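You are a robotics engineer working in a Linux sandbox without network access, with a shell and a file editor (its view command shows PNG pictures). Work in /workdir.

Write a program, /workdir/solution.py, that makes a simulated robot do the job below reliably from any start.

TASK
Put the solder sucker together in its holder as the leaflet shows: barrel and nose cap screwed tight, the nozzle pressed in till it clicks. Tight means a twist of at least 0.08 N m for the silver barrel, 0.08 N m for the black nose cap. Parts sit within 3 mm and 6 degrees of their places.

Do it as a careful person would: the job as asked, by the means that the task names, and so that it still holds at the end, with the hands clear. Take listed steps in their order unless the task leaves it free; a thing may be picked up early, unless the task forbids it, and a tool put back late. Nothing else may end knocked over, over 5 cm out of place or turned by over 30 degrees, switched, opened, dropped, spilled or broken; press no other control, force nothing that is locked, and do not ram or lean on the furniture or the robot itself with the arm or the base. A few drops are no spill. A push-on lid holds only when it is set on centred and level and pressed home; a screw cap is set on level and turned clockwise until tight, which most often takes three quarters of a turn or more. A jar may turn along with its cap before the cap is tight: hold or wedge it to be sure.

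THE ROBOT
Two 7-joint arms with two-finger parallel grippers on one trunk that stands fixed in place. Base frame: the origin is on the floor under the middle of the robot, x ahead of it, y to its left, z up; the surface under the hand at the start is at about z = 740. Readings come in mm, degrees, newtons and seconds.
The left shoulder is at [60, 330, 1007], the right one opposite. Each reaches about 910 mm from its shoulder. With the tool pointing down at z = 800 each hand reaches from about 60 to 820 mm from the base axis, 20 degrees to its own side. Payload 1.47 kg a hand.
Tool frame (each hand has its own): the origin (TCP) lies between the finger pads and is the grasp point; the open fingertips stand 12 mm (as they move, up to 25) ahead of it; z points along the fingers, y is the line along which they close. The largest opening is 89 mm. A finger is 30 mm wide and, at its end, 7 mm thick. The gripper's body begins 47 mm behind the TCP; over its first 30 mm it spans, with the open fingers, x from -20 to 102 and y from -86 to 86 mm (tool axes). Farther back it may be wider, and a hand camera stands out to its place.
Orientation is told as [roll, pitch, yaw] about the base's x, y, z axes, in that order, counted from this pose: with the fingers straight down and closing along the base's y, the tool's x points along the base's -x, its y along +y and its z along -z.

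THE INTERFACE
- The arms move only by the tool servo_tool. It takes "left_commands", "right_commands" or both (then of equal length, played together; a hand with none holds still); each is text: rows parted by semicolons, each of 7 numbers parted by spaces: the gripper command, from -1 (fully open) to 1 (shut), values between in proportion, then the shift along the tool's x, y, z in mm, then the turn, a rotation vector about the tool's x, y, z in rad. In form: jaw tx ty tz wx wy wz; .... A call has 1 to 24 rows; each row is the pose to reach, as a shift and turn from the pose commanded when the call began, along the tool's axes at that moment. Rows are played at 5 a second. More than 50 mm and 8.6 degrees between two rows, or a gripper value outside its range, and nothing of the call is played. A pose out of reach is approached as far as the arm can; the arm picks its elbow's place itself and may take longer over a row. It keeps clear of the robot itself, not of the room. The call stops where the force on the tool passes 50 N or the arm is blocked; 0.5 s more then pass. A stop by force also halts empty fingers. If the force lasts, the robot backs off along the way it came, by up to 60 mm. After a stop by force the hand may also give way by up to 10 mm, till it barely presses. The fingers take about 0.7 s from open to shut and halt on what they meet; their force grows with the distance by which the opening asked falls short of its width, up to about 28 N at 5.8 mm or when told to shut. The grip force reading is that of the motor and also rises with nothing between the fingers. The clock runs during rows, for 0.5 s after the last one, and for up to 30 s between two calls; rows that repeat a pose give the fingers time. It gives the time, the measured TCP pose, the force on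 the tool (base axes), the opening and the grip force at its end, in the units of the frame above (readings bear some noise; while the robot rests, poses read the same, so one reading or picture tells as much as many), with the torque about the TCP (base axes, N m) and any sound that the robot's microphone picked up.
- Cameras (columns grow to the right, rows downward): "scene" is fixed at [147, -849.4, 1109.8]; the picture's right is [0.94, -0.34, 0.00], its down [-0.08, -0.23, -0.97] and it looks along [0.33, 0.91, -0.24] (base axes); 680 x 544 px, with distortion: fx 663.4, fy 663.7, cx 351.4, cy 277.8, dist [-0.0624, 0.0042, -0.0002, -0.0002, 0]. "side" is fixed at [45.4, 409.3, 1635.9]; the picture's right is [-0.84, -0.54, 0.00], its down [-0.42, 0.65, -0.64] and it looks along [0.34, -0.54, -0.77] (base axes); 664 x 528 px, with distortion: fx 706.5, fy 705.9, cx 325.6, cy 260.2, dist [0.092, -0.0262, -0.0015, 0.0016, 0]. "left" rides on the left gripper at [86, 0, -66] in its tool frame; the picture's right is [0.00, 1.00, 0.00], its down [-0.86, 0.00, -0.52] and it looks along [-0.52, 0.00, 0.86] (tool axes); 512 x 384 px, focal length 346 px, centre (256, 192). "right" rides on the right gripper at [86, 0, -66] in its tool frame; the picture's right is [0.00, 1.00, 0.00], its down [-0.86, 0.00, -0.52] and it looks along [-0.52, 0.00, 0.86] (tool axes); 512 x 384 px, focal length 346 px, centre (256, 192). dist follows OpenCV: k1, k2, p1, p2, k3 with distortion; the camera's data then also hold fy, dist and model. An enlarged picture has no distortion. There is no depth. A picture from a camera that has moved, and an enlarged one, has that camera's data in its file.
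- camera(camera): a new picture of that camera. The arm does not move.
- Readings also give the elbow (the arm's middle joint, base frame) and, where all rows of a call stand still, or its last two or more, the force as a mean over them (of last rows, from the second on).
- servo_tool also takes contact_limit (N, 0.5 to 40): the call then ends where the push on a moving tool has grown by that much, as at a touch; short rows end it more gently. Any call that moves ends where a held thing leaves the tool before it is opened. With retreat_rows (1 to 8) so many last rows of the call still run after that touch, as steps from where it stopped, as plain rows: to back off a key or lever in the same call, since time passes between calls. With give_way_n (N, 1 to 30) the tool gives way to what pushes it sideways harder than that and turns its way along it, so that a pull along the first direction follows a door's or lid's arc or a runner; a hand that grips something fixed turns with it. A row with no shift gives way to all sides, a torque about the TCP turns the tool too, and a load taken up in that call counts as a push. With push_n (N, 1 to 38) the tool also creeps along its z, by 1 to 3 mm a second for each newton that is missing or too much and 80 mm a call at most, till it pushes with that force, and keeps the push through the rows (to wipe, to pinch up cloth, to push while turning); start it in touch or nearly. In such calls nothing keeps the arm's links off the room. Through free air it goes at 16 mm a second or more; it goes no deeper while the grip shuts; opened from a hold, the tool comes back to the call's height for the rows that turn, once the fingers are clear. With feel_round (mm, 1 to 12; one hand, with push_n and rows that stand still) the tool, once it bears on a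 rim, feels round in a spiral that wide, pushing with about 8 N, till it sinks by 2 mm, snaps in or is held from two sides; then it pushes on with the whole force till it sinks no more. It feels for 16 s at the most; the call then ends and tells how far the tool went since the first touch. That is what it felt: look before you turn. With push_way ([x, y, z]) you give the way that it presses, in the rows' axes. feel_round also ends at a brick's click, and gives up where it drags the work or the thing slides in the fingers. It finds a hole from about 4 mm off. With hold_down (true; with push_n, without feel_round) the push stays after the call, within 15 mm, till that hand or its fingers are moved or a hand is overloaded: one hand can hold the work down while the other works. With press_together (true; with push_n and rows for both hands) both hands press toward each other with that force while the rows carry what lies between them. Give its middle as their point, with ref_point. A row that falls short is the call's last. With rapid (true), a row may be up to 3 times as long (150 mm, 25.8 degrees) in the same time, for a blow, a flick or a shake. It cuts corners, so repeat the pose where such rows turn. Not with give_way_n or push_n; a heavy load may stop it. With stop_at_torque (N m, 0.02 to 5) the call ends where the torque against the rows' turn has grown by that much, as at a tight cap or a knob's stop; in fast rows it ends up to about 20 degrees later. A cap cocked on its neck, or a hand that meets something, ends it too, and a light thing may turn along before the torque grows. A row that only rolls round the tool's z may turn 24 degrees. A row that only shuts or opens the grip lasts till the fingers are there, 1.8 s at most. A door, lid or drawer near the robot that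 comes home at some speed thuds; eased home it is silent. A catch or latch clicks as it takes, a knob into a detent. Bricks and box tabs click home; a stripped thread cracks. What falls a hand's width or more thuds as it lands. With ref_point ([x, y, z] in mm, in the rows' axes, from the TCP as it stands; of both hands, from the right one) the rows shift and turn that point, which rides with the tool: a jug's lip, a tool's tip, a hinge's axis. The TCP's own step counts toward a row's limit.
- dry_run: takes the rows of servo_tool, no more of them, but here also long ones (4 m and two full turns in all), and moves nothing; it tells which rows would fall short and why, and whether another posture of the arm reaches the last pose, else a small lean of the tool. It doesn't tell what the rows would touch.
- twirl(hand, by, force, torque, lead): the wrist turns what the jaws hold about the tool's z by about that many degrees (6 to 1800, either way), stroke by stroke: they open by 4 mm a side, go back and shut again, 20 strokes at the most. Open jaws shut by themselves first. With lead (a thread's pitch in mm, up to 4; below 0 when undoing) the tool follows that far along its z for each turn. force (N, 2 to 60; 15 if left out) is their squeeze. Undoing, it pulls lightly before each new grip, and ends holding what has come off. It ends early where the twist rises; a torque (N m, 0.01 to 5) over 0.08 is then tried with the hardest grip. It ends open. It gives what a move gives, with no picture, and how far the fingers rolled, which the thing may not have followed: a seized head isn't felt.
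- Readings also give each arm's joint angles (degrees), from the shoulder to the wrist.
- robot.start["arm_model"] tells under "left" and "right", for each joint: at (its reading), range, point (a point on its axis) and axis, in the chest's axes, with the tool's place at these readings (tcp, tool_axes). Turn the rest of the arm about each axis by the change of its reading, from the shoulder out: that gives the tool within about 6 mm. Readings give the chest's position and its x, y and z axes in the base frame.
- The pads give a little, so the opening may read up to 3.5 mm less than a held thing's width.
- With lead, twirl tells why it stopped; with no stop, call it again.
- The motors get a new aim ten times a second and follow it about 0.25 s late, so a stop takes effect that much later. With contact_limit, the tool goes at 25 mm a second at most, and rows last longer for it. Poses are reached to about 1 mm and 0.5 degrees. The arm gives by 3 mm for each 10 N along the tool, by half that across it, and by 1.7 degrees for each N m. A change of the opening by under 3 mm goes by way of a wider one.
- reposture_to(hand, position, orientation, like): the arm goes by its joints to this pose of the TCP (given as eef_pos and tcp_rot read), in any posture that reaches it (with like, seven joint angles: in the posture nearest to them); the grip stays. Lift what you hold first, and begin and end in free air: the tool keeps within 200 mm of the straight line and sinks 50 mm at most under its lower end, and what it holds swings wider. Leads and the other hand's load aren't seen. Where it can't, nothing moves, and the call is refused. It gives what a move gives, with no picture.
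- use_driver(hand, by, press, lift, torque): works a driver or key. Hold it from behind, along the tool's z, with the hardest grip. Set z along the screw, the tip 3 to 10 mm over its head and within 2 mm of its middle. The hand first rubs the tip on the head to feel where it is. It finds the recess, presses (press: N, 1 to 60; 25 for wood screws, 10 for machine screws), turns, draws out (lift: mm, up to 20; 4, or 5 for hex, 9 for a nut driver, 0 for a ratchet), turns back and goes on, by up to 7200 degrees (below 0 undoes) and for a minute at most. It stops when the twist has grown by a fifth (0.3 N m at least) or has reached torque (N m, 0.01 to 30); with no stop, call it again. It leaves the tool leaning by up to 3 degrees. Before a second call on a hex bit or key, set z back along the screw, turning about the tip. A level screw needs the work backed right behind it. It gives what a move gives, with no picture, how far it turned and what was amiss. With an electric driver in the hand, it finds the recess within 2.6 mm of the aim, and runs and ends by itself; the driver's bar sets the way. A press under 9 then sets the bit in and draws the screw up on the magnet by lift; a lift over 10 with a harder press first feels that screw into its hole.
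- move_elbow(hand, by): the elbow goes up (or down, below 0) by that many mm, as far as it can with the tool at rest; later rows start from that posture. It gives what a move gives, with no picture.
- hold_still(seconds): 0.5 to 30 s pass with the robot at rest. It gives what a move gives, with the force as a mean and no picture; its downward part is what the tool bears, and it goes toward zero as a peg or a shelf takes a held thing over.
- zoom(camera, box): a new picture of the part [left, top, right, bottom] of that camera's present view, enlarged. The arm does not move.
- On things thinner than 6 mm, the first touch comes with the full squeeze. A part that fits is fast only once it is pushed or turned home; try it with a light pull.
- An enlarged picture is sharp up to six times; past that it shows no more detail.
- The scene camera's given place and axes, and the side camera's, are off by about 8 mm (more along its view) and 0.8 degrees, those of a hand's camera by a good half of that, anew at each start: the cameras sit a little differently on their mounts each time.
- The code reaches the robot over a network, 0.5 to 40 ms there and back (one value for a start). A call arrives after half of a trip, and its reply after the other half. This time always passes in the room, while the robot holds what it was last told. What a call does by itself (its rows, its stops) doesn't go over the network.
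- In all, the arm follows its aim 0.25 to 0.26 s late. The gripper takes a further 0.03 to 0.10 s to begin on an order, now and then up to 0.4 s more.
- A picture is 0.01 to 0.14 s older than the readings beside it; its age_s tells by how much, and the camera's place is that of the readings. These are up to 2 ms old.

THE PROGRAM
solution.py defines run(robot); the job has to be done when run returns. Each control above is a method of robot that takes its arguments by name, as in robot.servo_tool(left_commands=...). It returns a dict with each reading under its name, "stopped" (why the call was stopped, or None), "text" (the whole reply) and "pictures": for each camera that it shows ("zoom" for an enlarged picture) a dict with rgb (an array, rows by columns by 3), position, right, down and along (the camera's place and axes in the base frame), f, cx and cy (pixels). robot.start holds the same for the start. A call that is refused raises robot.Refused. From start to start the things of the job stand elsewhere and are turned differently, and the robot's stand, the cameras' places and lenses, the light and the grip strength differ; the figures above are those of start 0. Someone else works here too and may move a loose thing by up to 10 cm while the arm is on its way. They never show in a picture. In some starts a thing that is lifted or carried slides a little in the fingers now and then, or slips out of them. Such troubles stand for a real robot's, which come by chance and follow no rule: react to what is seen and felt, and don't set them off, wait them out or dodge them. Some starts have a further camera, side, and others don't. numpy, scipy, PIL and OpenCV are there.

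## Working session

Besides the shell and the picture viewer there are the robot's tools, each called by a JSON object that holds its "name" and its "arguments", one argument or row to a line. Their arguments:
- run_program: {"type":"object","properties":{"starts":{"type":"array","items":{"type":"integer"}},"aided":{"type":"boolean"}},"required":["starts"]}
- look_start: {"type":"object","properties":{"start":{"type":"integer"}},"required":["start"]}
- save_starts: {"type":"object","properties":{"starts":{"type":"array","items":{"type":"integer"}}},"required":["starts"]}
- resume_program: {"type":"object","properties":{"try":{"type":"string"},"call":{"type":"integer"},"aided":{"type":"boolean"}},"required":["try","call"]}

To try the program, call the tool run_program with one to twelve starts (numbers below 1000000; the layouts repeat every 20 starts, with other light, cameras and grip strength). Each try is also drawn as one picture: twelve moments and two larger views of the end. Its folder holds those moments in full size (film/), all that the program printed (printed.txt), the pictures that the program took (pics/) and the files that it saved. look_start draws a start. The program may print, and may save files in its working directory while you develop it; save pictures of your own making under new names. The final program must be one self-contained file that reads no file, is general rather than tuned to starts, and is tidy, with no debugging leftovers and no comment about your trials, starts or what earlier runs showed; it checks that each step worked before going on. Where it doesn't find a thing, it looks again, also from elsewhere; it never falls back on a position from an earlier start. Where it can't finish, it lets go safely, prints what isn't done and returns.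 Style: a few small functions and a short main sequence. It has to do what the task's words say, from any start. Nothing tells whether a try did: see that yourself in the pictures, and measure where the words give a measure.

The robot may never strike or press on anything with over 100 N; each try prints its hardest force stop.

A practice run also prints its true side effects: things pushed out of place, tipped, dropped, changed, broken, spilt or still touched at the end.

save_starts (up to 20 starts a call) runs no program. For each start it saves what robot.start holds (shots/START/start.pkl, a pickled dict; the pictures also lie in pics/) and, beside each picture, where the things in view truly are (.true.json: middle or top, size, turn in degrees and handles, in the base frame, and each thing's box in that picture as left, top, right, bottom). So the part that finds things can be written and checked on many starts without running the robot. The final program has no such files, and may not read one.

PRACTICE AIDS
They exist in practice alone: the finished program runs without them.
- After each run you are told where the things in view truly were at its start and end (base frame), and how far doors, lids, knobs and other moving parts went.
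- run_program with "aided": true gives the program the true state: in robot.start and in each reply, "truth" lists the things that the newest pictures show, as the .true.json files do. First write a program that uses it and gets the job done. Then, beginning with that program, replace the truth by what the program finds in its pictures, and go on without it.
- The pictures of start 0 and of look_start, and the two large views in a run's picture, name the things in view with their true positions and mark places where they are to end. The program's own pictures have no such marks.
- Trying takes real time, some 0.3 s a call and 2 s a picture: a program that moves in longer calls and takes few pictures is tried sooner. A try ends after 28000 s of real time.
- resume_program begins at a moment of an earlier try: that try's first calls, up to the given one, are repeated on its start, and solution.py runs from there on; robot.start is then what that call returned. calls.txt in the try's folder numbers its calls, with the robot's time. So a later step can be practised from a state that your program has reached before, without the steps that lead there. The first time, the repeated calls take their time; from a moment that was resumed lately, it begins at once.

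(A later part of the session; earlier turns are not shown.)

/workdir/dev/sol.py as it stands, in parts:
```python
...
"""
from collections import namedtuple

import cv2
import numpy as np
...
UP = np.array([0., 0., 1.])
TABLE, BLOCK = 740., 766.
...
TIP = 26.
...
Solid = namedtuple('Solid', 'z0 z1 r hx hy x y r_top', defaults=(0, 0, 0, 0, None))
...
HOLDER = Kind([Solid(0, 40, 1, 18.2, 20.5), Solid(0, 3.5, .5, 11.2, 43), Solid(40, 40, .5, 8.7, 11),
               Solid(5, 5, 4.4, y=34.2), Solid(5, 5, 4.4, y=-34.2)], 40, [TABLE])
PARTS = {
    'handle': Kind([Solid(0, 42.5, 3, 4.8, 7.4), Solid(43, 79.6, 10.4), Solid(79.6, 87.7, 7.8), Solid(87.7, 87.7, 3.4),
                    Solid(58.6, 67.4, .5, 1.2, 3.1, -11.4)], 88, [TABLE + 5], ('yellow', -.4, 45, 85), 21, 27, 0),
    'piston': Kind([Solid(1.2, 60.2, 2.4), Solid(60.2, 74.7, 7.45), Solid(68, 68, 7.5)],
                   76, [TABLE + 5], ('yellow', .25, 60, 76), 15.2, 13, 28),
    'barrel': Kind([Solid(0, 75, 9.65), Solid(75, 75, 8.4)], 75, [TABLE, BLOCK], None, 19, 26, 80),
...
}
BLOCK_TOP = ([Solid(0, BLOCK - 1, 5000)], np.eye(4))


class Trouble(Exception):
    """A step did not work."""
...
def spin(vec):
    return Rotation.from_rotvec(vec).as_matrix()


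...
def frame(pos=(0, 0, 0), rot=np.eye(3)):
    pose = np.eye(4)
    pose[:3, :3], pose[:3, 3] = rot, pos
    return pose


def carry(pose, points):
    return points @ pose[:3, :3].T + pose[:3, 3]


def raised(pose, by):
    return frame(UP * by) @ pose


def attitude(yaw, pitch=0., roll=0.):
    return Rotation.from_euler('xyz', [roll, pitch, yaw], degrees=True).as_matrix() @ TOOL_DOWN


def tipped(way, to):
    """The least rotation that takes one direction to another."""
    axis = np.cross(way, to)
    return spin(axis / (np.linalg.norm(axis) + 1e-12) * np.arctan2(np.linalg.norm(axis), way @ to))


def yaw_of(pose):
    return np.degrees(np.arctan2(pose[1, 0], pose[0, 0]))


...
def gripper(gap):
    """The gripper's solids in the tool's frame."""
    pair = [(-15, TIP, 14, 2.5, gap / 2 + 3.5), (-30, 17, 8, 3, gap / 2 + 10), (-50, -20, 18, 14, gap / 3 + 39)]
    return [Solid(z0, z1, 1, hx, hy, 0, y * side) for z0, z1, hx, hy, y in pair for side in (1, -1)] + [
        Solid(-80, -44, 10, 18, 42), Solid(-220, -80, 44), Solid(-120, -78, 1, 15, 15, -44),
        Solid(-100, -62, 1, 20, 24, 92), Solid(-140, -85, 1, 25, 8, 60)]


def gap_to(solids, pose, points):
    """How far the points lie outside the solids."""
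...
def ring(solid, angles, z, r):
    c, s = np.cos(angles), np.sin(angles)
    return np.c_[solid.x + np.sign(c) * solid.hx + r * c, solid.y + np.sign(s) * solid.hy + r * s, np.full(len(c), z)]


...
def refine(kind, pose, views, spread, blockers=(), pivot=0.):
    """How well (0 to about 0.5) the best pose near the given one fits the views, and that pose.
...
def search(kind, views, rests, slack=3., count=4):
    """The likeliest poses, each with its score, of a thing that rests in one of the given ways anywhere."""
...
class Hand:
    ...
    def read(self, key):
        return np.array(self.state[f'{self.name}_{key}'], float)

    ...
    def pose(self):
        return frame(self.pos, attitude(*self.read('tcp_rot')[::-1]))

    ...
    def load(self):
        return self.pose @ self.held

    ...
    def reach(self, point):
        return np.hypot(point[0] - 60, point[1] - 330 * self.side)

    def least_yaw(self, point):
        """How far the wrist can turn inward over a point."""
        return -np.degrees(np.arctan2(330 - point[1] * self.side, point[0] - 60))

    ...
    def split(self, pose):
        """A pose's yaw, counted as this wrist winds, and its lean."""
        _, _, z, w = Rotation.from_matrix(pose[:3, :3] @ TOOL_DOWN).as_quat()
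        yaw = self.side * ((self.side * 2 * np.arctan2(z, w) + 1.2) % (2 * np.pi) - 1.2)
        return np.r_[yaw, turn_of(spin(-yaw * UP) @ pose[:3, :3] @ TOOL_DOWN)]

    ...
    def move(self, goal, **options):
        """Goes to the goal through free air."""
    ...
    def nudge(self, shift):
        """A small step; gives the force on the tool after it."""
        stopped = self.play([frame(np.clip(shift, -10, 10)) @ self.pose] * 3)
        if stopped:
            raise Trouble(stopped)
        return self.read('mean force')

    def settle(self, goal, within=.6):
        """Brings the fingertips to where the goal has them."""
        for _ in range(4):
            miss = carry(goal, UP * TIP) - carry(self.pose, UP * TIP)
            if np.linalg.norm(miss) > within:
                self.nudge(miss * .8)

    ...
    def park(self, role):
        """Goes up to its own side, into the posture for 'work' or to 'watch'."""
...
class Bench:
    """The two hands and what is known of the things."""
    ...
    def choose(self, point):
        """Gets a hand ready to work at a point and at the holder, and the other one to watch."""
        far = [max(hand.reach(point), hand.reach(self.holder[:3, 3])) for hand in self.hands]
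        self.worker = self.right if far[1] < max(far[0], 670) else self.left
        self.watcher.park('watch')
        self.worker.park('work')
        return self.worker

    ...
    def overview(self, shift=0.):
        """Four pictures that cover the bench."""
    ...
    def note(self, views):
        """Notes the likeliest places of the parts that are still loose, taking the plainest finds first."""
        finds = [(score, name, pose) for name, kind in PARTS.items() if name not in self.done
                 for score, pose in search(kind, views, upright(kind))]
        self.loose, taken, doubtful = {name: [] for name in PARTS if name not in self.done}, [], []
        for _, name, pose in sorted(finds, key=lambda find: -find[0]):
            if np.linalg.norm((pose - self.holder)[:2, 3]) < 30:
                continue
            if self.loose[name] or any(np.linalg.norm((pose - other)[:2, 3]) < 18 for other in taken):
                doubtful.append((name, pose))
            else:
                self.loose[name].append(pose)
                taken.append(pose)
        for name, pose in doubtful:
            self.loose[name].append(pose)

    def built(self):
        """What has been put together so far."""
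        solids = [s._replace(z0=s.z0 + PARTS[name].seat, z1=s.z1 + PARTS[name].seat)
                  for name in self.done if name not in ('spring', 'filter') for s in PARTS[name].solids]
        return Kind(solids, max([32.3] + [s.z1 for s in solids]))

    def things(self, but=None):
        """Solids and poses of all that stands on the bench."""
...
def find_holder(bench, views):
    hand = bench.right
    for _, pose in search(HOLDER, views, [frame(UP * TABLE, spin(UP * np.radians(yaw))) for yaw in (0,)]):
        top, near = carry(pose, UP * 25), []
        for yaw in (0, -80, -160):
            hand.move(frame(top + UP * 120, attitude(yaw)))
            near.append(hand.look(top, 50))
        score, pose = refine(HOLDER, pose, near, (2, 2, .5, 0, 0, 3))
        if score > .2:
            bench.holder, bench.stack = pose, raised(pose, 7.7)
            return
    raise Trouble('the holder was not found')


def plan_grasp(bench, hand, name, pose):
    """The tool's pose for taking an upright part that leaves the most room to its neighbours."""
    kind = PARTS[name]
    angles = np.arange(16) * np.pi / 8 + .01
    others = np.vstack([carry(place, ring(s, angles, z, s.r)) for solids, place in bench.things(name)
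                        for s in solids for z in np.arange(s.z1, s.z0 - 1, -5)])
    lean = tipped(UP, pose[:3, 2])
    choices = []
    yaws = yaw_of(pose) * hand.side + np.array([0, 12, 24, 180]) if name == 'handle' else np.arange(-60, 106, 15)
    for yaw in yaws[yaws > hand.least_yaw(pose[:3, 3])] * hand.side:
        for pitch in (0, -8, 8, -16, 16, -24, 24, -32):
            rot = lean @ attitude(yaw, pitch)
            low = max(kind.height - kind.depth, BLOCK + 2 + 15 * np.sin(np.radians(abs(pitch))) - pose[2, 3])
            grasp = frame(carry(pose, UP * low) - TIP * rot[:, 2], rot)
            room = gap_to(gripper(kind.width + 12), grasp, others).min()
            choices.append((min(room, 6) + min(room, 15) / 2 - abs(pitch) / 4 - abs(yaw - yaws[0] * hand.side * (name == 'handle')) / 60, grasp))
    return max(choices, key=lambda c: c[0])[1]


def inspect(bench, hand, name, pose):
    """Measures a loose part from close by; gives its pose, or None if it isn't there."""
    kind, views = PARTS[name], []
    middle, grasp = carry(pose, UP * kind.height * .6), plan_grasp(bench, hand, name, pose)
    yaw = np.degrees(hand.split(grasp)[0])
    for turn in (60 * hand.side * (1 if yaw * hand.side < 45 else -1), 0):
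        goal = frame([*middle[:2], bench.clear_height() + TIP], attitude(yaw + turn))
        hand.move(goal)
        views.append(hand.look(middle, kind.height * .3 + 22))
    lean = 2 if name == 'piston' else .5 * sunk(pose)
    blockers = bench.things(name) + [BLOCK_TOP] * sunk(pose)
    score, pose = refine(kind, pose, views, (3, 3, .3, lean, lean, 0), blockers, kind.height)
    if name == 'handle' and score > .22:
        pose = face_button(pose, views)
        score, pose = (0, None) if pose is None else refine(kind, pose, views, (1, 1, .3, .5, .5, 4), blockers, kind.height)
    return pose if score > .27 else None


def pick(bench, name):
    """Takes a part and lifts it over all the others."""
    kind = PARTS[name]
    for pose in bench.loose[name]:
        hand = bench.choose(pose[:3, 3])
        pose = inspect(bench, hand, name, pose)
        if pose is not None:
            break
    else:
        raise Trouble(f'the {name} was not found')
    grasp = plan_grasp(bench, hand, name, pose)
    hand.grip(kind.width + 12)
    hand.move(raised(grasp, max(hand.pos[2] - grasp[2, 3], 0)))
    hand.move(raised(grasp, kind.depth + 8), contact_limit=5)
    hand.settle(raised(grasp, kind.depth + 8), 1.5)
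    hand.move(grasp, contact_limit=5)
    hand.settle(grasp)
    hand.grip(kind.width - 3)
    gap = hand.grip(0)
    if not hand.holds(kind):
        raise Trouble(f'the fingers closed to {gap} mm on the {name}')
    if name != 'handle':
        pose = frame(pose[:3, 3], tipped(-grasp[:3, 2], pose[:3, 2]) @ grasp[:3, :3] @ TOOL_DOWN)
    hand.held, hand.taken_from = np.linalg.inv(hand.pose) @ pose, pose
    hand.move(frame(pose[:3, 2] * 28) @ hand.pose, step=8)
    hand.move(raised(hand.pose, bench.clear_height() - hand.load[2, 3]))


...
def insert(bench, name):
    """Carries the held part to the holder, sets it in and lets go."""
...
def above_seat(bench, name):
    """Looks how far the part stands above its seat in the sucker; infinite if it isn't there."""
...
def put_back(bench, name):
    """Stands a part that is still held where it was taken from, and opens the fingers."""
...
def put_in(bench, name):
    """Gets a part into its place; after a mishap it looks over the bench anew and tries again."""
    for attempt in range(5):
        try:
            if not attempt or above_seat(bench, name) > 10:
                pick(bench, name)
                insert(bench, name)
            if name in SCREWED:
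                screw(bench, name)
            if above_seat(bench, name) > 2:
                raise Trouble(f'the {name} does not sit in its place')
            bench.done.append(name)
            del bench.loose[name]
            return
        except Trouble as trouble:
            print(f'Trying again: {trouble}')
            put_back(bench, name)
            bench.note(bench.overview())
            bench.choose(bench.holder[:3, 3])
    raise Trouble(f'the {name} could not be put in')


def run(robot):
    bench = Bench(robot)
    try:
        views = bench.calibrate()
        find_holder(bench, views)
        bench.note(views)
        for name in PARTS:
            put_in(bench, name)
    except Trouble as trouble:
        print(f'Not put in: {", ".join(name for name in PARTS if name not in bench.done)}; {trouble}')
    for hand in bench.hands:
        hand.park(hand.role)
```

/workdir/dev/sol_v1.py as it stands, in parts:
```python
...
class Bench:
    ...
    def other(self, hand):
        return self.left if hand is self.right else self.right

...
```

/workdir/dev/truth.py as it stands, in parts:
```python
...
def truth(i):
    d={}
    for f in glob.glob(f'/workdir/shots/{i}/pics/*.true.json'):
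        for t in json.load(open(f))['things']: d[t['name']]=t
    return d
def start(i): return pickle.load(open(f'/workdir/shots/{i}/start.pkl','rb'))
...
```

```bash
cd /workdir && sed -n 303,560p dev/sol.py
```

```text
def bore_of_nozzle(view, near):
    """The pixel of the dark bore in the nozzle's white tip, or None."""
    grey = cv2.GaussianBlur(view.rgb.min(2).astype(np.float32), (0, 0), 1.2)
    tip = view.project(near + circle(1.5, 0, 12)) - view.project(near)
    rim = np.min([np.roll(grey, np.rint(-d[::-1]).astype(int), (0, 1)) for d in tip], 0)
    contrast = (rim - grey)[30:-30, 30:-30]
    if contrast.max() < 40:
        return None
    v, u = np.array(np.unravel_index(contrast.argmax(), contrast.shape)) + 30
    dark = grey[v - 30:v + 31, u - 30:u + 31] < (grey[v, u] + rim[v, u]) / 2
    labels = cv2.connectedComponents(dark.astype(np.uint8))[1]
    return np.argwhere(labels == labels[30, 30]).mean(0)[::-1] + [u - 30, v - 30]


def face_button(pose, views):
    """The handle's pose, turned about its axis to where its black button shows; None if it doesn't."""
    angles = np.arange(120) * np.pi / 60
    total, voters = 0, .5
    for view in views:
        blue = view.rgb[..., 2].astype(np.float32) - view.rgb[..., 1]
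        rings = np.array([carry(pose, ring(Solid(0, 0, 0), angles + np.pi, z, 10.4)) for z in (46, 48, 59, 62, 72, 75)])
        pixels = view.project(rings).astype(np.float32)
        below, level, above = cv2.remap(blue, pixels, None, cv2.INTER_LINEAR).reshape(3, 2, -1).mean(1)
        out, sight = rings[2] - carry(pose, UP * 59), view.pos - rings[2]
        seen = (out * sight).sum(1) > 1.5 * np.linalg.norm(sight, axis=1)
        total, voters = total + seen * np.clip(1 - level / np.maximum((below + above) / 2, 10), 0, 1), voters + seen
    dark = np.mean([np.roll(total / voters, k) for k in range(-7, 8)], 0)
    return pose @ frame(rot=spin(UP * angles[dark.argmax()])) if dark.max() > .3 else None


# ---------------------------------------------------------------- hands

class Hand:
    def __init__(self, robot, name, state):
        self.robot, self.name, self.state = robot, name, state
        self.side = 1 if name == 'left' else -1
        self.mount, self.jaw, self.role = np.zeros(6), -1., None
        self.held = self.taken_from = None

    def read(self, key):
        return np.array(self.state[f'{self.name}_{key}'], float)

    @property
    def pos(self):
        return self.read('eef_pos')

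    @property
    def pose(self):
        return frame(self.pos, attitude(*self.read('tcp_rot')[::-1]))

    @property
    def body(self):
        return gripper(float(self.read('finger_gap'))), self.pose

    @property
    def load(self):
        return self.pose @ self.held

    def holds(self, kind):
        return self.jaw > .9 and -4 < self.read('finger_gap') - kind.width < 2

    def reach(self, point):
        return np.hypot(point[0] - 60, point[1] - 330 * self.side)

    def least_yaw(self, point):
        """How far the wrist can turn inward over a point."""
        return -np.degrees(np.arctan2(330 - point[1] * self.side, point[0] - 60))

    def call(self, control, **arguments):
        """Uses one of the robot's controls; tells why it was stopped, if it was."""
        try:
            self.state.update(control(**arguments))
        except self.robot.Refused as refusal:
            raise Trouble(str(refusal)) from refusal
        return self.state['stopped']

    def play(self, poses, **options):
        """One call through the poses."""
        steps = np.linalg.inv(self.pose) @ np.array(poses)
        rows = '; '.join(' '.join(f'{v:.5f}' for v in (self.jaw, *s[:3, 3], *turn_of(s[:3, :3]))) for s in steps)
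        return self.call(self.robot.servo_tool, **{self.name + '_commands': rows}, **options)

    def split(self, pose):
        """A pose's yaw, counted as this wrist winds, and its lean."""
        _, _, z, w = Rotation.from_matrix(pose[:3, :3] @ TOOL_DOWN).as_quat()
        yaw = self.side * ((self.side * 2 * np.arctan2(z, w) + 1.2) % (2 * np.pi) - 1.2)
        return np.r_[yaw, turn_of(spin(-yaw * UP) @ pose[:3, :3] @ TOOL_DOWN)]

    def slide(self, goal, step=40., hold=2, **options):
        """Goes straight toward the goal; tells why it was stopped, if it was."""
        for _ in range(6):
            start, a, b = self.pos, self.split(self.pose), self.split(goal)
            count = int(max(np.linalg.norm(goal[:3, 3] - start) / step, np.linalg.norm(b - a) / .12)) + 1
            shares = np.minimum(np.arange(1, count + 1 + hold) / count, 1)[:24, None]
            path = [frame(p, spin(w[0] * UP) @ spin(w[1:]) @ TOOL_DOWN)
                    for p, w in zip(start + (goal[:3, 3] - start) * shares, a + (b - a) * shares)]
            stopped = self.play(path, **options)
            if stopped or count <= 24:
                return stopped

    def move(self, goal, **options):
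        """Goes to the goal through free air."""
        for _ in range(3):
            stopped = self.slide(goal, **options)
            left = np.linalg.inv(self.pose) @ goal
            if stopped:
                break
            if np.linalg.norm(left[:3, 3]) < 4 and np.linalg.norm(turn_of(left[:3, :3])) < .05:
                return
        raise Trouble(f'the {self.name} hand did not get to {goal[:3, 3].round()}: {stopped or "out of reach"}')

    def near(self, goal):
        """Goes as near to the goal as the arm reaches."""
        stopped = self.slide(goal)
        if stopped:
            raise Trouble(stopped)

    def nudge(self, shift):
        """A small step; gives the force on the tool after it."""
        stopped = self.play([frame(np.clip(shift, -10, 10)) @ self.pose] * 3)
        if stopped:
            raise Trouble(stopped)
        return self.read('mean force')

    def settle(self, goal, within=.6):
        """Brings the fingertips to where the goal has them."""
        for _ in range(4):
            miss = carry(goal, UP * TIP) - carry(self.pose, UP * TIP)
            if np.linalg.norm(miss) > within:
                self.nudge(miss * .8)

    def grip(self, gap):
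        self.jaw = float(np.clip(1 - 2 * gap / 89, -1, 1))
        self.play([self.pose] * 4)
        return float(self.read('finger_gap'))

    def release(self, kind):
        """Takes the push off the part, opens and lifts the fingers clear of it."""
        for _ in range(6):
            push = self.nudge(np.zeros(3))[2]
            if push < 2:
                break
            self.nudge(UP * push / 3.3)
        self.grip(kind.width + 12)
        self.held = None
        self.move(raised(self.pose, 45), step=15)

    def park(self, role):
        """Goes up to its own side, into the posture for 'work' or to 'watch'."""
        pos, yaw, pitch, like = {'work': ([430, 360, 1100], 45, 0, [-100, 35, 120, 113, -25, 92, -115]),
                                 'watch': ([430, 450, 1100], 270, -30, [58, 8, -48, 114, 51, 63, 76])}[role]
        goal = frame(np.array(pos) * [1, self.side, 1], attitude(yaw * self.side, pitch))
        if role == self.role and np.linalg.norm(goal - self.pose) < 5:
            return
        if self.pos[2] < 1040:
            self.slide(raised(self.pose, 1060 - self.pos[2]))
        if self.role:
            self.slide(goal if role == self.role else frame(goal[:3, 3], self.pose[:3, :3]))
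        if self.jaw > -1 and self.held is None:
            self.grip(89)
        turn = [0, pitch, (yaw * self.side + 180) % 360 - 180]
        self.call(self.robot.reposture_to, hand=self.name, position=goal[:3, 3].tolist(), orientation=turn, like=like)
        self.role = role

    def zoom(self, box):
        return self.robot.zoom(camera=self.name, box=[int(v) for v in box])['pictures']['zoom']

    def look(self, at, half):
        """An enlarged picture of what lies within half of a point."""
        c = spin(self.mount[3:]) @ CAM_AXES @ (carry(np.linalg.inv(self.pose), at) - CAM_AT - self.mount[:3])
        size = np.clip(half * 346 / c[2], 33, 192) * np.array([4 / 3, 1])
        middle = np.clip(c[:2] / c[2] * 346 + [256, 192], size, [512, 384] - size)
        return View(self.zoom([*(middle - size), *(middle + size)]), self)

    def panorama(self):
        """The part of the view that is free of the fingers, enlarged three times."""
        canvas, f = np.zeros((768, 1536, 3), np.uint8), 3 * 345.8
        for left, top in ((left, top) for left in (0, 170, 341) for top in (0, 128)):
            pic = self.zoom([left, top, left + 171, top + 128])
            k = f / pic['f']
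            warp = np.array([[k, 0, 767.5 - k * (pic['cx'] - .5)], [0, k, 575.5 - k * (pic['cy'] - .5)]])
            cv2.warpAffine(pic['rgb'], warp, (1536, 768), canvas, borderMode=cv2.BORDER_TRANSPARENT)
        return View(dict(pic, rgb=canvas, f=f, cx=768, cy=576), self)


def camera_pose(eye, yaw, dip):
    """The tool's pose that puts its camera there, looking that way."""
    rot = attitude(yaw, dip - CAM_DIP)
    return frame(eye - rot @ CAM_AT, rot)


def calibrate(hand, tip):
    """Finds how the hand's camera really sits, from seven views of the nozzle's tip; gives the tip's place."""
    views, pixels, guess = [], [], np.r_[tip, hand.mount]

    def errors(x):
        for view in views:
            view.set_mount(x[3:])
        misses = [(v.project(x[:3]) - p) * np.linalg.norm(x[:3] - v.pos) / v.f for v, p in zip(views, pixels)]
        return np.r_[np.ravel(misses), (x[:3] - tip) * .003, x[3:6] * .01, x[6:] * 10]

    for yaw, pitch, offset in ((0, 0, (0, 0, 130)), (0, 0, (-10, 55, 90)), (0, 0, (10, -55, 90)), (60, 0, (0, 0, 170)),
                               (120, 20, (0, 0, 100)), (120, -15, (-20, 0, 100)), (180, 0, (0, 0, 90))):
        rot = attitude(yaw * hand.side, pitch)
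        hand.near(frame(guess[:3] - rot @ offset, rot))
        view = hand.look(guess[:3], 22)
        pixel = bore_of_nozzle(view, guess[:3])
        if pixel is not None:
            views.append(view)
            pixels.append(pixel)
            guess = least_squares(errors, guess, x_scale='jac').x
        elif not views:
            break
    if len(views) < 6 or abs(errors(guess)[:-9]).max() > .5:
        return None
    hand.mount = guess[3:]
    return guess[:3]


# ---------------------------------------------------------------- the job

class Bench:
    """The two hands and what is known of the things."""

    def __init__(self, robot):
        self.state = dict(robot.start)
        self.left, self.right = self.hands = [Hand(robot, name, self.state) for name in ('left', 'right')]
        self.middle = .3 * (self.left.pos[1] + self.right.pos[1])
        self.loose, self.done = {}, []
        self.holder = self.stack = None
        self.worker = self.right

    @property
    def watcher(self):
        return self.left if self.worker is self.right else self.right

    def choose(self, point):
        """Gets a hand ready to work at a point and at the holder, and the other one to watch."""
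        far = [max(hand.reach(point), hand.reach(self.holder[:3, 3])) for hand in self.hands]
        self.worker = self.right if far[1] < max(far[0], 670) else self.left
        self.watcher.park('watch')
        self.worker.park('work')
        return self.worker

    def watch(self, point, dip, swing=0.):
        """Has the other hand's camera look at a point from its side, swung toward the robot by some degrees."""
        yaw = (270 + swing) * self.watcher.side
        back = Rotation.from_euler('yz', [dip, yaw], degrees=True).apply([-270, 0, 0])
        self.watcher.near(camera_pose(point + back, yaw, dip))

    def overview(self, shift=0.):
        """Four pictures that cover the bench."""
        views = []
        for hand in self.hands:
            hand.park('work')
        for dip in (88, 62):
            for hand in self.hands:
```

```bash
cd /workdir && for r in runs/022_*; do echo == $r; grep -n -A3 "NEG [sf]" $r/o.txt | grep -o "^[0-9]*.[-0-9.]* [-0-9.]* *$" | tr '\n' '|'; grep -E "^[-0-9.]+ [-0-9.]+ *$" $r/o.txt | awk '{printf "%.2f %.2f | ", $1,$2}'; echo; done; ls start0/pics shots | head -40
```

```text
== runs/022_start103
28--1.447154 -1.94804 |37-0.63349164 -0.019222878 |-1.45 -1.95 | -0.00 -1.18 | 0.63 -0.02 | 0.82 0.72 | 
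== runs/022_start107
28--1.6272135 -2.1307077 |37-0.62542677 0.008293238 |-1.63 -2.13 | -0.03 -1.44 | 0.63 0.01 | 0.77 0.81 | 
== runs/022_start110
28--1.6001 -2.0623307 |37-0.6605789 -0.0057696067 |50-0.64015096 -0.011480443 |63-0.6554423 0.0009681918 |76-0.6170614 -0.0010098368 |89-0.61265415 0.008347578 |-1.60 -2.06 | -0.16 -2.06 | 0.66 -0.01 | 0.59 -0.00 | 0.64 -0.01 | 0.66 0.00 | 0.66 0.00 | 0.61 -0.01 | 0.62 -0.00 | 0.61 -0.01 | 0.61 0.01 | 
== runs/022_start111
28--1.7347217 -1.9630041 |37-0.54396135 -0.004334718 |-1.73 -1.96 | -0.14 -1.35 | 0.54 -0.00 | 0.79 0.80 | 
== runs/022_start112
29--1.3807921 -2.0868087 |38-0.11599568 -0.021656014 |-1.38 -2.09 | 0.00 -1.07 | 0.12 -0.02 | 0.83 0.73 | 
== runs/022_start114
28--1.5322578 -1.9337282 |37-0.6419395 -0.05031751 |-1.53 -1.93 | -0.02 -1.44 | 0.64 -0.05 | 0.85 0.74 | 
== runs/022_start116
28--1.4669261 -2.0286045 |37-0.5885695 -0.0074885935 |-1.47 -2.03 | -0.01 -1.40 | 0.59 -0.01 | 0.76 0.72 | 
== runs/022_start119
28--1.6399446 -2.060735 |37-0.7526583 -0.013483144 |-1.64 -2.06 | -0.05 -1.38 | 0.75 -0.01 | 0.80 0.76 | 
shots:
0
1
10
11
12
13
14
15
16
17
18
19
2
3
4
5
6
7
8
9

start0/pics:
000_left.json
000_left.png
000_right.json
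000_right.png
000_scene.json
000_scene.png
000_side.json
000_side.png
```

```bash
cd /workdir && rm -f dev/NEG && cat dev/truth.py && python -c "
import json
for t in json.load(open('shots/0/pics/000_scene.true.json')): print(t)
" 2>&1 | head -30; ls shots/0 shots/0/pics; cat runs/022_start110/o.txt | cut -c1-260 | sed -n 30,60p
```

```text
import json,glob,pickle
def truth(i):
    d={}
    for f in glob.glob(f'/workdir/shots/{i}/pics/*.true.json'):
        for t in json.load(open(f))['things']: d[t['name']]=t
    return d
def start(i): return pickle.load(open(f'/workdir/shots/{i}/start.pkl','rb'))
if __name__=='__main__':
    for i in range(20):
        d=truth(i); s=start(i)
        print('==',i,s['left_eef_pos'],s['right_eef_pos'],s['left_tcp_rot'],s['right_tcp_rot'],s['chest position'],s['chest axes'][0],s['pictures']['scene']['position'],s['pictures']['side']['position'] if 'side' in s['pictures'] else None)
        for k,t in d.items():
            if 'size' in t: print('   ',k,t['centre'],t['size'],t['yaw'],t['tilt'],t['foot_top_z'])
time_s
things
shots/0:
pics
start.pkl

shots/0/pics:
000_left.json
000_left.png
000_left.true.json
000_right.json
000_right.png
000_right.true.json
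000_scene.json
000_scene.png
000_scene.true.json
000_side.json
000_side.png
000_side.true.json
  fit spring 0.41 foot [346.34  86.94 739.92] axis [0. 0.] yaw 0.0 | moved [ 0.84 -0.06 -0.08] top [ 0.84 -0.06 -0.08] pics [32, 33]
  fit spring 0.31 foot [435.81 -99.96 918.96] axis [0.29 0.35] yaw -0.4 | moved [-0.71  0.06  0.24] top [-0.3  -0.11  0.24] pics [34, 35, 36]
  fit stack 0.44 foot [ 434.97 -100.03  748.33] axis [-0.04 -0.12] yaw 0.1 | moved [-0.44  0.41  0.48] top [-0.32 -1.1   0.47] pics [37, 38, 39]
[-0.3 -0.2] 7.8 [0. 0. 0.]; [-0.4 -0.3] 4.6 [-0.   0.1 -0.1]; [0.4 0.5] 1.5 [ 0.2  0.  -0. ]; [-0.3 -0.4] 1.6 [0.1 0.2 0. ]; [-0.2 -0.4] 1.6 [ 0.5  0.  -0.1]; [-0.1 -0.5] 0.3 [ 0.   0.2 -0.3]; [0.4 0.8] -0.7 [-0.1 -0.3  0. ]; [ 0.1 -0.2] -4.1 [ 0.2  0.2 -0.1];
-0.15796137 -2.064015 
;   NEG filter
  fit stack 0.36 foot [434.93 -99.59 748.33] axis [-0.04 -0.12] yaw 0.1 | moved [-0.04  0.44  0.  ] top [-0.04  0.44  0.  ] pics [41]
0.6605789 -0.0057696067 
;   NEG result inf
  fit filter 0.47 foot [458.33  83.17 765.57] axis [0. 0.] yaw 0.0 | moved [ 0.33 -0.83 -0.43] top [ 0.33 -0.83 -0.43] pics [42, 43]
#351 t586.8 servo_tool right n6 {} -> [458.3, 80.0, 962.3] [0.8, -0.4, -15.2] F[-0.8, 0.1, -0.7] T[0.02, -0.02, -0.02] gap 0.0 20.4 heard: thud stopped in row 6 (right hand): the held thing left the tool; the commanded pose is now the measured one
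>> Trying again: the right hand did not get to [460.  82. 961.]: stopped in row 6 (right hand): the held thing left the tool; the commanded pose is now the measured one
  search filter [(0.42, 468, 188, 740), (0.17, 432, -102, 740), (0.16, 467, 189, 766), (0.14, 434, -100, 766)]
  search cap [(0.43, 438, 51, 766), (0.17, 438, 57, 740), (0.15, 434, -100, 766), (0.13, 432, -105, 740)]
  search nozzle [(0.14, 404, 50, 760), (0.08, 722, -72, 760), (0.08, 516, -2, 760), (0.08, 431, -136, 760)]
  loose {'filter': [468, 188, 740], 'cap': [438, 51, 766], 'nozzle': [404, 50, 760]}
  fit stack 0.36 foot [435.17 -99.74 748.33] axis [-0.04 -0.12] yaw 0.1 | moved [0.2  0.29 0.  ] top [0.2  0.29 0.  ] pics [44]
0.59319896 -0.0013238937 
;   NEG filter
  fit stack 0.36 foot [435.07 -99.65 748.33] axis [-0.04 -0.12] yaw 0.1 | moved [0.1  0.38 0.  ] top [ 0.1   0.38 -0.  ] pics [45]
0.64015096 -0.011480443 
;   NEG result inf
  fit filter 0.50 foot [468.63 186.57 739.17] axis [0. 0.] yaw 0.0 | moved [ 0.13 -0.93 -0.83] top [ 0.13 -0.93 -0.83] pics [46, 47]
>> Trying again: the fingers closed to 0.0 mm on the filter
#420 t686.0 servo_tool right n8 {} -> [466.7, 186.6, 1047.3] [-0.1, -0.1, -0.1] F[-0.4, 1.0, 0.1] T[-0.03, -0.04, 0.02] gap 26.8 0.0 
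  search filter [(0.43, 468, 186, 740), (0.16, 468, 188, 766), (0.12, 437, -100, 766), (0.11, 437, -100, 740)]
  search cap [(0.42, 440, 51, 766), (0.18, 438, 57, 740), (0.12, 479, 72, 766), (0.12, 430, -94, 740)]
  search nozzle [(0.13, 404, 50, 760), (0.08, 626, 56, 760), (0.08, 422, 28, 760), (0.08, 514, 0, 760)]
  loose {'filter': [468, 186, 740], 'cap': [440, 51, 766], 'nozzle': [404, 50, 760]}
  fit stack 0.35 foot [434.9  -99.67 748.33] axis [-0.04 -0.12] yaw 0.1 | moved [-0.07  0.36  0.  ] top [-0.07  0.36  0.  ] pics [48]
0.65864605 0.0017454028 
```

View /workdir/start0/pics/000_side.png

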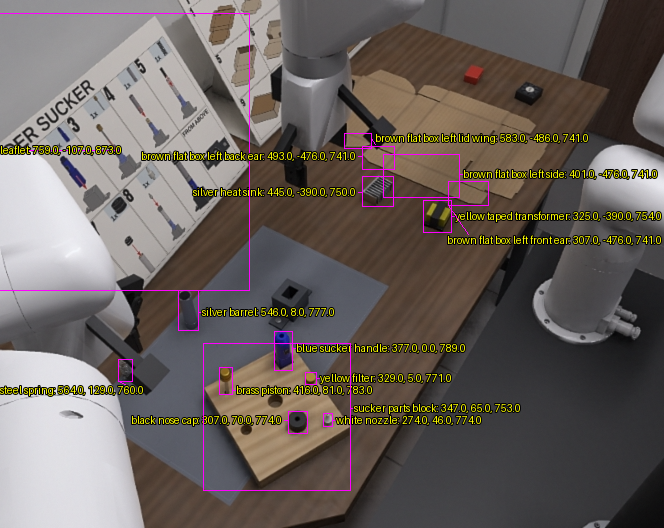

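```bash
cd /workdir && cat > dev/t14.py <<'E'
import sys; sys.path.insert(0,'dev')
from truth import *
import numpy as np
np.set_printoptions(precision=0,suppress=True)
for i in range(20):
    d=truth(i); b=d['sucker parts block']; a=np.radians(b['yaw']+90); R=np.array([[np.cos(a),-np.sin(a)],[np.sin(a),np.cos(a)]])
    s=f"{i} {np.array(b['centre'][:2])} {b['yaw']} {b['size']} "
    for n in ['blue sucker handle','brass piston','white nozzle','yellow filter','black nose cap','silver barrel','steel spring']:
        if n in d:
            s+=f"{n.split()[-1][:3]}{(np.array(d[n]['centre'][:2])-b['centre'][:2])@R}{d[n]['foot_top_z'][0]:.0f} "
    print(s)
E
python dev/t14.py
```

```text
0 [347.  65.] -115.0 [140.0, 160.0, 26.0] han[ 55. -46.]745 pis[56. 44.]745 noz[-58. -48.]760 fil[  9. -62.]766 cap[-38. -12.]766 bar[204.  32.]740 spr[170. 150.]740 
1 [438. 112.] -99.0 [140.0, 160.0, 26.0] han[ 55. -45.]745 pis[56. 45.]745 noz[-58. -48.]760 fil[-58.  48.]766 cap[-58.  -0.]766 bar[107.  53.]740 spr[ -44. -206.]740 
2 [488. 116.] -89.0 [140.0, 160.0, 26.0] han[ 55. -46.]745 pis[56. 44.]745 noz[-58. -49.]760 fil[-58.  47.]766 cap[-14. -19.]766 bar[  63. -172.]740 spr[-207. -149.]740 
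3 [503. 115.] -88.0 [140.0, 160.0, 26.0] han[ 54. -46.]745 pis[56. 45.]745 noz[-59. -48.]760 fil[22. 34.]766 cap[  1. -59.]766 bar[ -6. 110.]740 spr[-125.   -8.]740 
4 [500. 120.] -90.0 [140.0, 160.0, 26.0] han[ 54. -46.]745 pis[56. 44.]745 noz[-58. -48.]760 fil[-70.  -1.]766 cap[13. 41.]766 bar[-187. -112.]740 spr[  94. -132.]740 
5 [473.  89.] -106.0 [140.0, 160.0, 26.0] han[ 55. -46.]745 pis[56. 44.]745 noz[-58. -48.]760 fil[-69.  57.]766 cap[68. -0.]766 bar[206.  32.]740 spr[ 127. -123.]740 
6 [493. 112.] -87.0 [140.0, 160.0, 26.0] han[ 55. -46.]745 pis[55. 45.]745 noz[-58. -48.]760 fil[13. 57.]766 cap[-22. -20.]766 bar[ 141. -215.]740 spr[-195. -116.]740 
7 [549. -21.] -94.0 [140.0, 160.0, 26.0] han[ 54. -46.]745 pis[56. 44.]745 noz[-58. -48.]760 fil[-48.  23.]766 cap[-6. 40.]766 bar[-183. -166.]740 spr[  74. -161.]740 
8 [514. 171.] -88.0 [140.0, 160.0, 26.0] han[ 54. -45.]745 pis[55. 45.]745 noz[-58. -48.]760 fil[-37.  51.]766 cap[64. -2.]766 bar[  11. -113.]740 spr[-141. -206.]740 
9 [369. 160.] -97.0 [140.0, 160.0, 26.0] han[ 55. -46.]745 pis[55. 45.]745 noz[-58. -48.]760 fil[-2. 31.]766 cap[-16. -39.]766 bar[133.   1.]740 spr[ 152. -196.]740 
10 [475.  78.] -108.0 [140.0, 160.0, 26.0] han[ 54. -46.]745 pis[55. 44.]745 noz[-58. -48.]760 fil[-18.  -0.]766 cap[-59.  -0.]766 bar[-193.  -77.]740 spr[-125.  -31.]740 
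11 [331. -73.] -59.0 [140.0, 160.0, 26.0] han[ 55. -46.]745 pis[56. 45.]745 noz[-57. -48.]760 fil[-40.  56.]766 cap[-43.  10.]766 bar[ 104. -244.]740 spr[184.  -1.]740 
12 [573.  51.] -115.0 [140.0, 160.0, 26.0] han[ 55. -46.]745 pis[57. 44.]745 noz[-58. -48.]760 fil[-58.  48.]766 cap[ 0. 30.]766 bar[ -93. -139.]740 spr[89. 47.]740 
13 [451. 109.] -94.0 [140.0, 160.0, 26.0] han[ 54. -46.]745 pis[55. 45.]745 noz[-58. -48.]760 fil[32. -1.]766 cap[-58.  -1.]766 bar[138.  65.]740 spr[ 106. -219.]740 
14 [484. 107.] -85.0 [140.0, 160.0, 26.0] han[ 55. -46.]745 pis[56. 44.]745 noz[-57. -48.]760 fil[54.  8.]766 cap[-57.  -1.]766 bar[-147.  -16.]740 spr[  92. -130.]740 
15 [535. 161.] -119.0 [140.0, 160.0, 26.0] han[ 54. -46.]745 pis[56. 44.]745 noz[-58. -48.]760 fil[-24.  36.]766 cap[-44.  -8.]766 bar[ -57. -167.]740 spr[   0. -219.]740 
16 [472.  90.] -89.0 [140.0, 160.0, 26.0] han[ 55. -46.]745 pis[56. 44.]745 noz[-58. -48.]760 fil[-51.  27.]766 cap[ -5. -56.]766 bar[-190.   77.]740 spr[127.  80.]740 
17 [549. 105.] -91.0 [140.0, 160.0, 26.0] han[ 54. -46.]745 pis[55. 45.]745 noz[-58. -48.]760 fil[ 13. -58.]766 cap[-42.  38.]766 bar[135. -58.]740 spr[-110. -158.]740 
18 [441. -51.] -78.0 [140.0, 160.0, 26.0] han[ 55. -45.]745 pis[56. 45.]745 noz[-57. -48.]760 fil[-69.   1.]766 cap[-17. -48.]766 bar[109. -83.]740 spr[-175.  -43.]740 
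19 [313.  38.] -88.0 [140.0, 160.0, 26.0] han[ 54. -47.]745 pis[57. 44.]745 noz[-58. -48.]760 fil[19. 62.]766 cap[-58.   0.]766 bar[174. -46.]740 spr[-43. 143.]740 
```

```bash
cd /workdir && python - <<'E'
import re
s=open('dev/sol.py').read()
def rep(a,b,n=1):
    global s
    assert s.count(a)==n,(a,s.count(a))
    s=s.replace(a,b)
rep("""from collections import namedtuple
""","""from collections import namedtuple
from contextlib import suppress
""")
rep("""BLOCK_TOP = ([Solid(0, BLOCK - 1, 5000)], np.eye(4))
""","""BLOCK_TOP = ([Solid(0, BLOCK - 1, 5000)], np.eye(4))
# The parts block, seen from the middle between its holes for nozzle and piston, and the bearing from one to the other.
BLOCK_PLAN, HOLES_BEARING = [Solid(-500, 500, 1, 79, 69, 1, 1.8)], np.radians(39.2)
""")
rep("""            if np.linalg.norm(miss) > within:
                self.nudge(miss * .8)
""","""            if np.linalg.norm(miss) > within and np.linalg.norm(self.nudge(miss * .8)) > 3:
                raise Trouble('the fingers have met something')
""")
rep("""        self.holder = self.stack = None
""","""        self.holder = self.stack = self.block = None
""")
rep("""        for name, pose in doubtful:
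            self.loose[name].append(pose)
""","""        for name, pose in doubtful:
            self.loose[name].append(pose)
        if self.block is None and self.loose['nozzle'] and self.loose['piston']:
            a, b = (self.loose[name][0][:3, 3] for name in ('nozzle', 'piston'))
            self.block = frame((a + b) / 2, spin(UP * (np.arctan2(*(b - a)[1::-1]) - HOLES_BEARING)))

    def floor(self, points):
        \"\"\"The height of what lies under the points: the block if any of them is over it, else the table.\"\"\"
        return BLOCK if self.block is None or gap_to(BLOCK_PLAN, self.block, points).min() < 4 else TABLE
""")
rep("""            rot = lean @ attitude(yaw, pitch)
            low = max(kind.height - kind.depth, BLOCK + 2 + 15 * np.sin(np.radians(abs(pitch))) - pose[2, 3])
            grasp = frame(carry(pose, UP * low) - TIP * rot[:, 2], rot)
            room = gap_to(gripper(kind.width + 12), grasp, others).min()
            choices.append((min(room, 6) + min(room, 15) / 2 - abs(pitch) / 4 - abs(yaw - yaws[0] * hand.side * (name == 'handle')) / 60, grasp))
    return max(choices, key=lambda c: c[0])[1]
""","""            rot = lean @ attitude(yaw, pitch)
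            grasp = frame(carry(pose, UP * (kind.height - kind.depth)) - TIP * rot[:, 2], rot)
            tips = carry(grasp, corners)
            lift = max(bench.floor(tips) + 2 - tips[:, 2].min(), 0)
            room = gap_to(jaws, raised(grasp, lift), others).min()
            awkward = abs(pitch) / 4 + abs(yaw - yaws[0] * hand.side * (name == 'handle')) / 60 + 8 * lift / kind.depth
            choices.append((min(room, 6) + min(room, 15) / 2 - awkward, raised(grasp, lift)))
    return max(choices, key=lambda c: c[0])[1]
""")
rep("""    kind = PARTS[name]
    angles = np.arange(16) * np.pi / 8 + .01
""","""    kind = PARTS[name]
    angles, jaws = np.arange(16) * np.pi / 8 + .01, gripper(kind.width + 12)
    corners = np.vstack([ring(s, angles, s.z1, s.r) for s in jaws[:4]])
""")
rep("""    hand.move(raised(grasp, kind.depth + 8), contact_limit=5)
    hand.settle(raised(grasp, kind.depth + 8), 1.5)
    hand.move(grasp, contact_limit=5)
""","""    hand.move(raised(grasp, kind.depth + 8), contact_limit=4)
    hand.settle(raised(grasp, kind.depth + 8), 1.5)
    hand.move(grasp, contact_limit=4)
""")
rep("""    for attempt in range(5):
        try:
            if not attempt or above_seat(bench, name) > 10:
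""","""    for attempt in range(6):
        try:
            if attempt:
                put_back(bench, name)
                bench.note(bench.overview())
                bench.choose(bench.holder[:3, 3])
            if not attempt or above_seat(bench, name) > 10:
""")
rep("""            print(f'Trying again: {trouble}')
            put_back(bench, name)
            bench.note(bench.overview())
            bench.choose(bench.holder[:3, 3])
    raise Trouble""","""            print(f'A try at the {name} failed: {trouble}')
    put_back(bench, name)
    raise Trouble""")
rep("""    for hand in bench.hands:
        hand.park(hand.role)""","""    for hand in bench.hands:
        with suppress(Trouble):
            hand.park(hand.role or 'work')""")
rep("for yaw in (0,)]):","for yaw in range(-20, 21, 10)]):")
rep("near, (2, 2, .5, 0, 0, 3))","near, (2, 2, .5, 0, 0, 5))")
open('dev/sol.py','w').write(s)
E
cat > dev/t15.py <<'E'
import sys,glob,pickle,time; sys.path.insert(0,'/workdir/dev')
import sol; from sol import *
from truth import truth
np.set_printoptions(precision=1,suppress=True)
for r in sorted(glob.glob('/workdir/runs/02[012]_*')):
    try: views,holder,done=pickle.load(open(r+'/ov1.pkl','rb'))
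    except Exception as e: print(r,e); continue
    t=time.time()
    f=search(HOLDER,views,[frame(UP*TABLE,spin(UP*np.radians(y))) for y in range(-20,21,10)])
    fit=[x for x in pickle.load(open(r+'/fits.pkl','rb')) if x['name']=='holder'][0]
    s,p=refine(HOLDER,f[0][1],fit['views'],(2,2,.5,0,0,5))
    s2,p2=refine(HOLDER,f[1][1],fit['views'],(2,2,.5,0,0,5))
    print(r[-12:],[(round(float(a),2),round(yaw_of(b))) for a,b in f],round(s,2),(p-holder)[:3,3],round(yaw_of(p),1),round(yaw_of(holder),1),'|',round(s2,2),round(yaw_of(p2),1),round(time.time()-t))
E
python dev/t15.py
```

```text
/020_start61 [(0.37, 0), (0.12, -10), (0.12, -10), (0.12, 10)] 0.36 [0. 0. 0.] -1.0 -1.0 | 0.0 -10.0 13
/020_start63 [(0.37, 0), (0.13, -10), (0.12, 10), (0.11, 0)] 0.4 [0. 0. 0.] -0.6 -0.6 | 0.4 -0.6 12
/020_start64 [(0.38, 0), (0.12, 0), (0.12, 0), (0.12, 10)] 0.38 [-0.  0. -0.] -0.2 -0.2 | 0.0 0.0 12
/020_start68 [(0.4, 0), (0.12, 10), (0.12, -10), (0.11, 0)] 0.39 [-0. -0.  0.] -0.6 -0.6 | 0.4 0.1 12
/020_start73 [(0.35, 0), (0.13, 10), (0.13, -10), (0.1, 0)] 0.39 [ 0. -0.  0.] -1.0 -0.9 | 0.39 -0.9 12
/020_start75 [(0.36, 0), (0.12, 10), (0.12, -10), (0.1, 0)] 0.4 [ 0.2 -0.  -0. ] 0.2 -0.6 | 0.4 0.2 14
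/020_start77 [(0.35, 0), (0.12, 10), (0.12, 0), (0.12, -10)] 0.38 [-0. -0.  0.] -0.8 -0.8 | 0.38 -0.8 15
/020_start78 [(0.4, 0), (0.13, 0), (0.13, 0), (0.12, 0)] 0.38 [ 0. -0.  0.] 0.1 0.1 | 0.0 -0.0 15
/021_start80 [(0.37, 0), (0.13, 10), (0.11, 0), (0.11, -10)] 0.39 [-0. -0.  0.] -0.4 -0.3 | 0.39 -0.3 18
/021_start82 [(0.38, 0), (0.12, 10), (0.12, -10), (0.12, 0)] 0.37 [ 0. -0. -0.] -1.0 -1.0 | 0.37 -1.0 13
/021_start83 [(0.36, 0), (0.11, -10), (0.11, 0), (0.11, 10)] 0.39 [-0.  0.  0.] 0.7 0.7 | 0.39 -0.8 12
/021_start85 [(0.33, 0), (0.13, 10), (0.11, -10), (0.11, -20)] 0.39 [0. 0. 0.] -0.6 -0.6 | 0.39 -0.5 13
/021_start86 [(0.39, 0), (0.11, 10), (0.11, -10), (0.1, 0)] 0.41 [ 0.  0. -0.] -0.6 -0.6 | 0.42 -0.1 13
/021_start87 [(0.37, 0), (0.14, -10), (0.13, 10), (0.1, 0)] 0.41 [-0.   0.1  0. ] -0.4 -0.4 | 0.41 -0.4 13
/021_start89 [(0.34, 0), (0.13, -10), (0.12, 10), (0.11, -10)] 0.4 [-0. -0.  0.] -0.8 -0.8 | 0.0 -10.0 13
/021_start91 [(0.35, 0), (0.14, 0), (0.14, 0), (0.12, 0)] 0.38 [ 0.  0. -0.] -0.9 -1.0 | 0.0 -0.0 14
022_start103 [(0.33, 0), (0.12, -10), (0.12, 0), (0.11, 10)] 0.38 [ 0.1 -0.   0. ] -0.5 -0.5 | 0.38 -0.7 14
022_start107 [(0.38, 0), (0.13, 10), (0.13, -10), (0.11, 0)] 0.39 [-0. -0. -0.] -0.6 -0.6 | 0.4 -0.1 16
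022_start110 [(0.34, 0), (0.12, 0), (0.11, 10), (0.11, -20)] 0.41 [-0. -0. -0.] -0.1 -0.2 | 0.18 -0.3 14
022_start111 [(0.39, 0), (0.14, 0), (0.13, 10), (0.12, -10)] 0.4 [ 0. -0. -0.] -0.0 -0.0 | 0.0 0.0 14
022_start112 [(0.35, 0), (0.13, 0), (0.12, 0), (0.12, 10)] 0.38 [-0. -0. -0.] -0.7 -0.7 | 0.0 -0.0 19
022_start114 [(0.36, 0), (0.13, 10), (0.12, -10), (0.11, 0)] 0.41 [0. 0. 0.] -0.2 -0.2 | 0.42 -0.0 18
022_start116 [(0.34, 0), (0.12, -10), (0.11, 0), (0.11, 0)] 0.39 [ 0. -0.  0.] -0.8 -0.8 | 0.39 -0.8 18
022_start119 [(0.35, 0), (0.13, 10), (0.12, 0), (0.12, 0)] 0.37 [-0.  0.  0.] -0.7 -0.7 | 0.37 -0.7 17
```

```bash
cd /workdir && cat > dev/t16.py <<'E'
import sys,glob,pickle,time; sys.path.insert(0,'/workdir/dev')
import sol, sol_v4, numpy as np
from truth import truth,start
np.set_printoptions(precision=1,suppress=True)
names=dict(handle='blue sucker handle',piston='brass piston',barrel='silver barrel',spring='steel spring',filter='yellow filter',cap='black nose cap',nozzle='white nozzle')
class R: pass
for i in range(20):
    d=truth(i); r=R(); r.start=start(i); out=[]
    for m in (sol_v4,sol):
        b=m.Bench(r); b.holder=m.frame([480,-330,740]); b.stack=m.raised(b.holder,8)
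        b.loose={n:[m.frame([*d[t]['centre'][:2],d[t]['foot_top_z'][0]],m.spin(m.UP*np.radians(d['sucker parts block']['yaw']+90)))] for n,t in names.items()}
        a,c=(b.loose[n][0][:3,3] for n in('nozzle','piston'))
        b.block=m.frame((a+c)/2,m.spin(m.UP*(np.arctan2(*(c-a)[1::-1])-sol.HOLES_BEARING)))
        o=[]
        for n in names:
            p=b.loose[n][0]; h=b.right if b.right.reach(p[:3,3])<670 else b.left
            g=m.plan_grasp(b,h,n,p); sp=np.degrees(h.split(g))
            o.append(f"{n[:3]} y{sp[0]:.0f} p{np.linalg.norm(sp[1:]):.0f} d{m.PARTS[n].height+p[2,3]-m.carry(g,m.UP*26)[2]:.1f}")
            del b.loose[n]
        out.append(o)
    print(i,round(sol.yaw_of(b.block)-d['sucker parts block']['yaw']-90,1),[(a,c) for a,c in zip(*out) if a!=c],[a for a in out[1] if ' p0' not in a])
b.loose={}
for off in (8,12,16,20,30):
  for n in('filter','cap'):
    p=b.block@sol.frame([81+off+(n=='cap')*5,0,0]); p[2,3]=740; b.loose={n:[p]}
    g=sol.plan_grasp(b,b.right,n,p); print(n,off,np.degrees(b.right.split(g)),sol.carry(g,sol.UP*26)[2])
E
python dev/t16.py
```

```text
0 -0.4 [] []
1 0.0 [] []
2 0.1 [] []
3 -0.1 [] []
4 -0.3 [] []
5 -0.3 [] []
6 0.3 [] []
7 -0.2 [] []
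8 0.5 [] []
9 0.5 [] []
10 0.1 [] []
11 0.3 [] []
12 -0.4 [] []
13 0.3 [] []
14 -0.0 [] []
15 -0.4 [] []
16 -0.2 [] []
17 0.2 [] []
18 0.4 [] []
19 -0.3 [] []
filter 8 [-0.  0.  0.  0.] 768.0
cap 8 [-0.  0.  0.  0.] 768.0
filter 12 [-0.  0.  0.  0.] 768.0
cap 12 [-0.  0.  0.  0.] 768.0
filter 16 [-0.  0.  0.  0.] 768.0
cap 16 [-0.  0.  0.  0.] 745.0
filter 20 [-0.  0.  0.  0.] 744.5
cap 20 [-0.  0.  0.  0.] 745.0
filter 30 [-0.  0.  0.  0.] 744.5
cap 30 [-0.  0.  0.  0.] 745.0
```

```bash
cd /workdir && python - <<'E'
s=open('dev/sol.py').read()
a=s.index("    lean = tipped(UP, pose[:3, 2])\n    choices = []")
b=s.index("def inspect(")
s=s[:a]+'''    yaws = yaw_of(pose) * hand.side + np.array([0, 12, 24, 180]) if name == 'handle' else np.arange(-60, 106, 15)
    yaws, best_yaw = yaws[yaws > hand.least_yaw(pose[:3, 3])] * hand.side, yaw_of(pose) * (name == 'handle')
    choices = []
    for yaw, pitch, offset in product(yaws, (0, -8, 8, -16, 16, -24, 24), (0, -9, 9)):
        rot = tipped(UP, pose[:3, 2]) @ attitude(yaw, pitch)
        grasp = frame(carry(pose, UP * (kind.height - kind.depth)) - rot @ [offset, 0, TIP], rot)
        tips = carry(grasp, corners)
        lift = max(bench.floor(tips) + 2 - tips[:, 2].min(), 0)
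        room = gap_to(jaws, raised(grasp, lift), others).min()
        awkward = abs(yaw - best_yaw) / 60 + abs(pitch) / 4 + abs(offset) / 1.5 + 8 * lift / kind.depth
        choices.append((min(room, 6) + min(room, 15) / 2 - awkward, raised(grasp, lift)))
    return max(choices, key=lambda c: c[0])[1]


'''+s[b:]
s=s.replace("from contextlib import suppress\n","from contextlib import suppress\nfrom itertools import product\n")
open('dev/sol.py','w').write(s)
E
python dev/t16.py | tail -30 | grep -v '\[\] \[\]'; cp dev/wrap.py solution.py; cat solution.py
```

```text
filter 8 [-0.  0.  0.  0.] 768.0
cap 8 [-0.  0.  0.  0.] 745.0
filter 12 [-0.  0.  0.  0.] 744.5
cap 12 [-0.  0.  0.  0.] 745.0
filter 16 [-0.  0.  0.  0.] 744.5
cap 16 [-0.  0.  0.  0.] 745.0
filter 20 [-0.  0.  0.  0.] 744.5
cap 20 [-0.  0.  0.  0.] 745.0
filter 30 [-0.  0.  0.  0.] 744.5
cap 30 [-0.  0.  0.  0.] 745.0
import sys; sys.path.insert(0,'/workdir/dev')
from hooks import run
```

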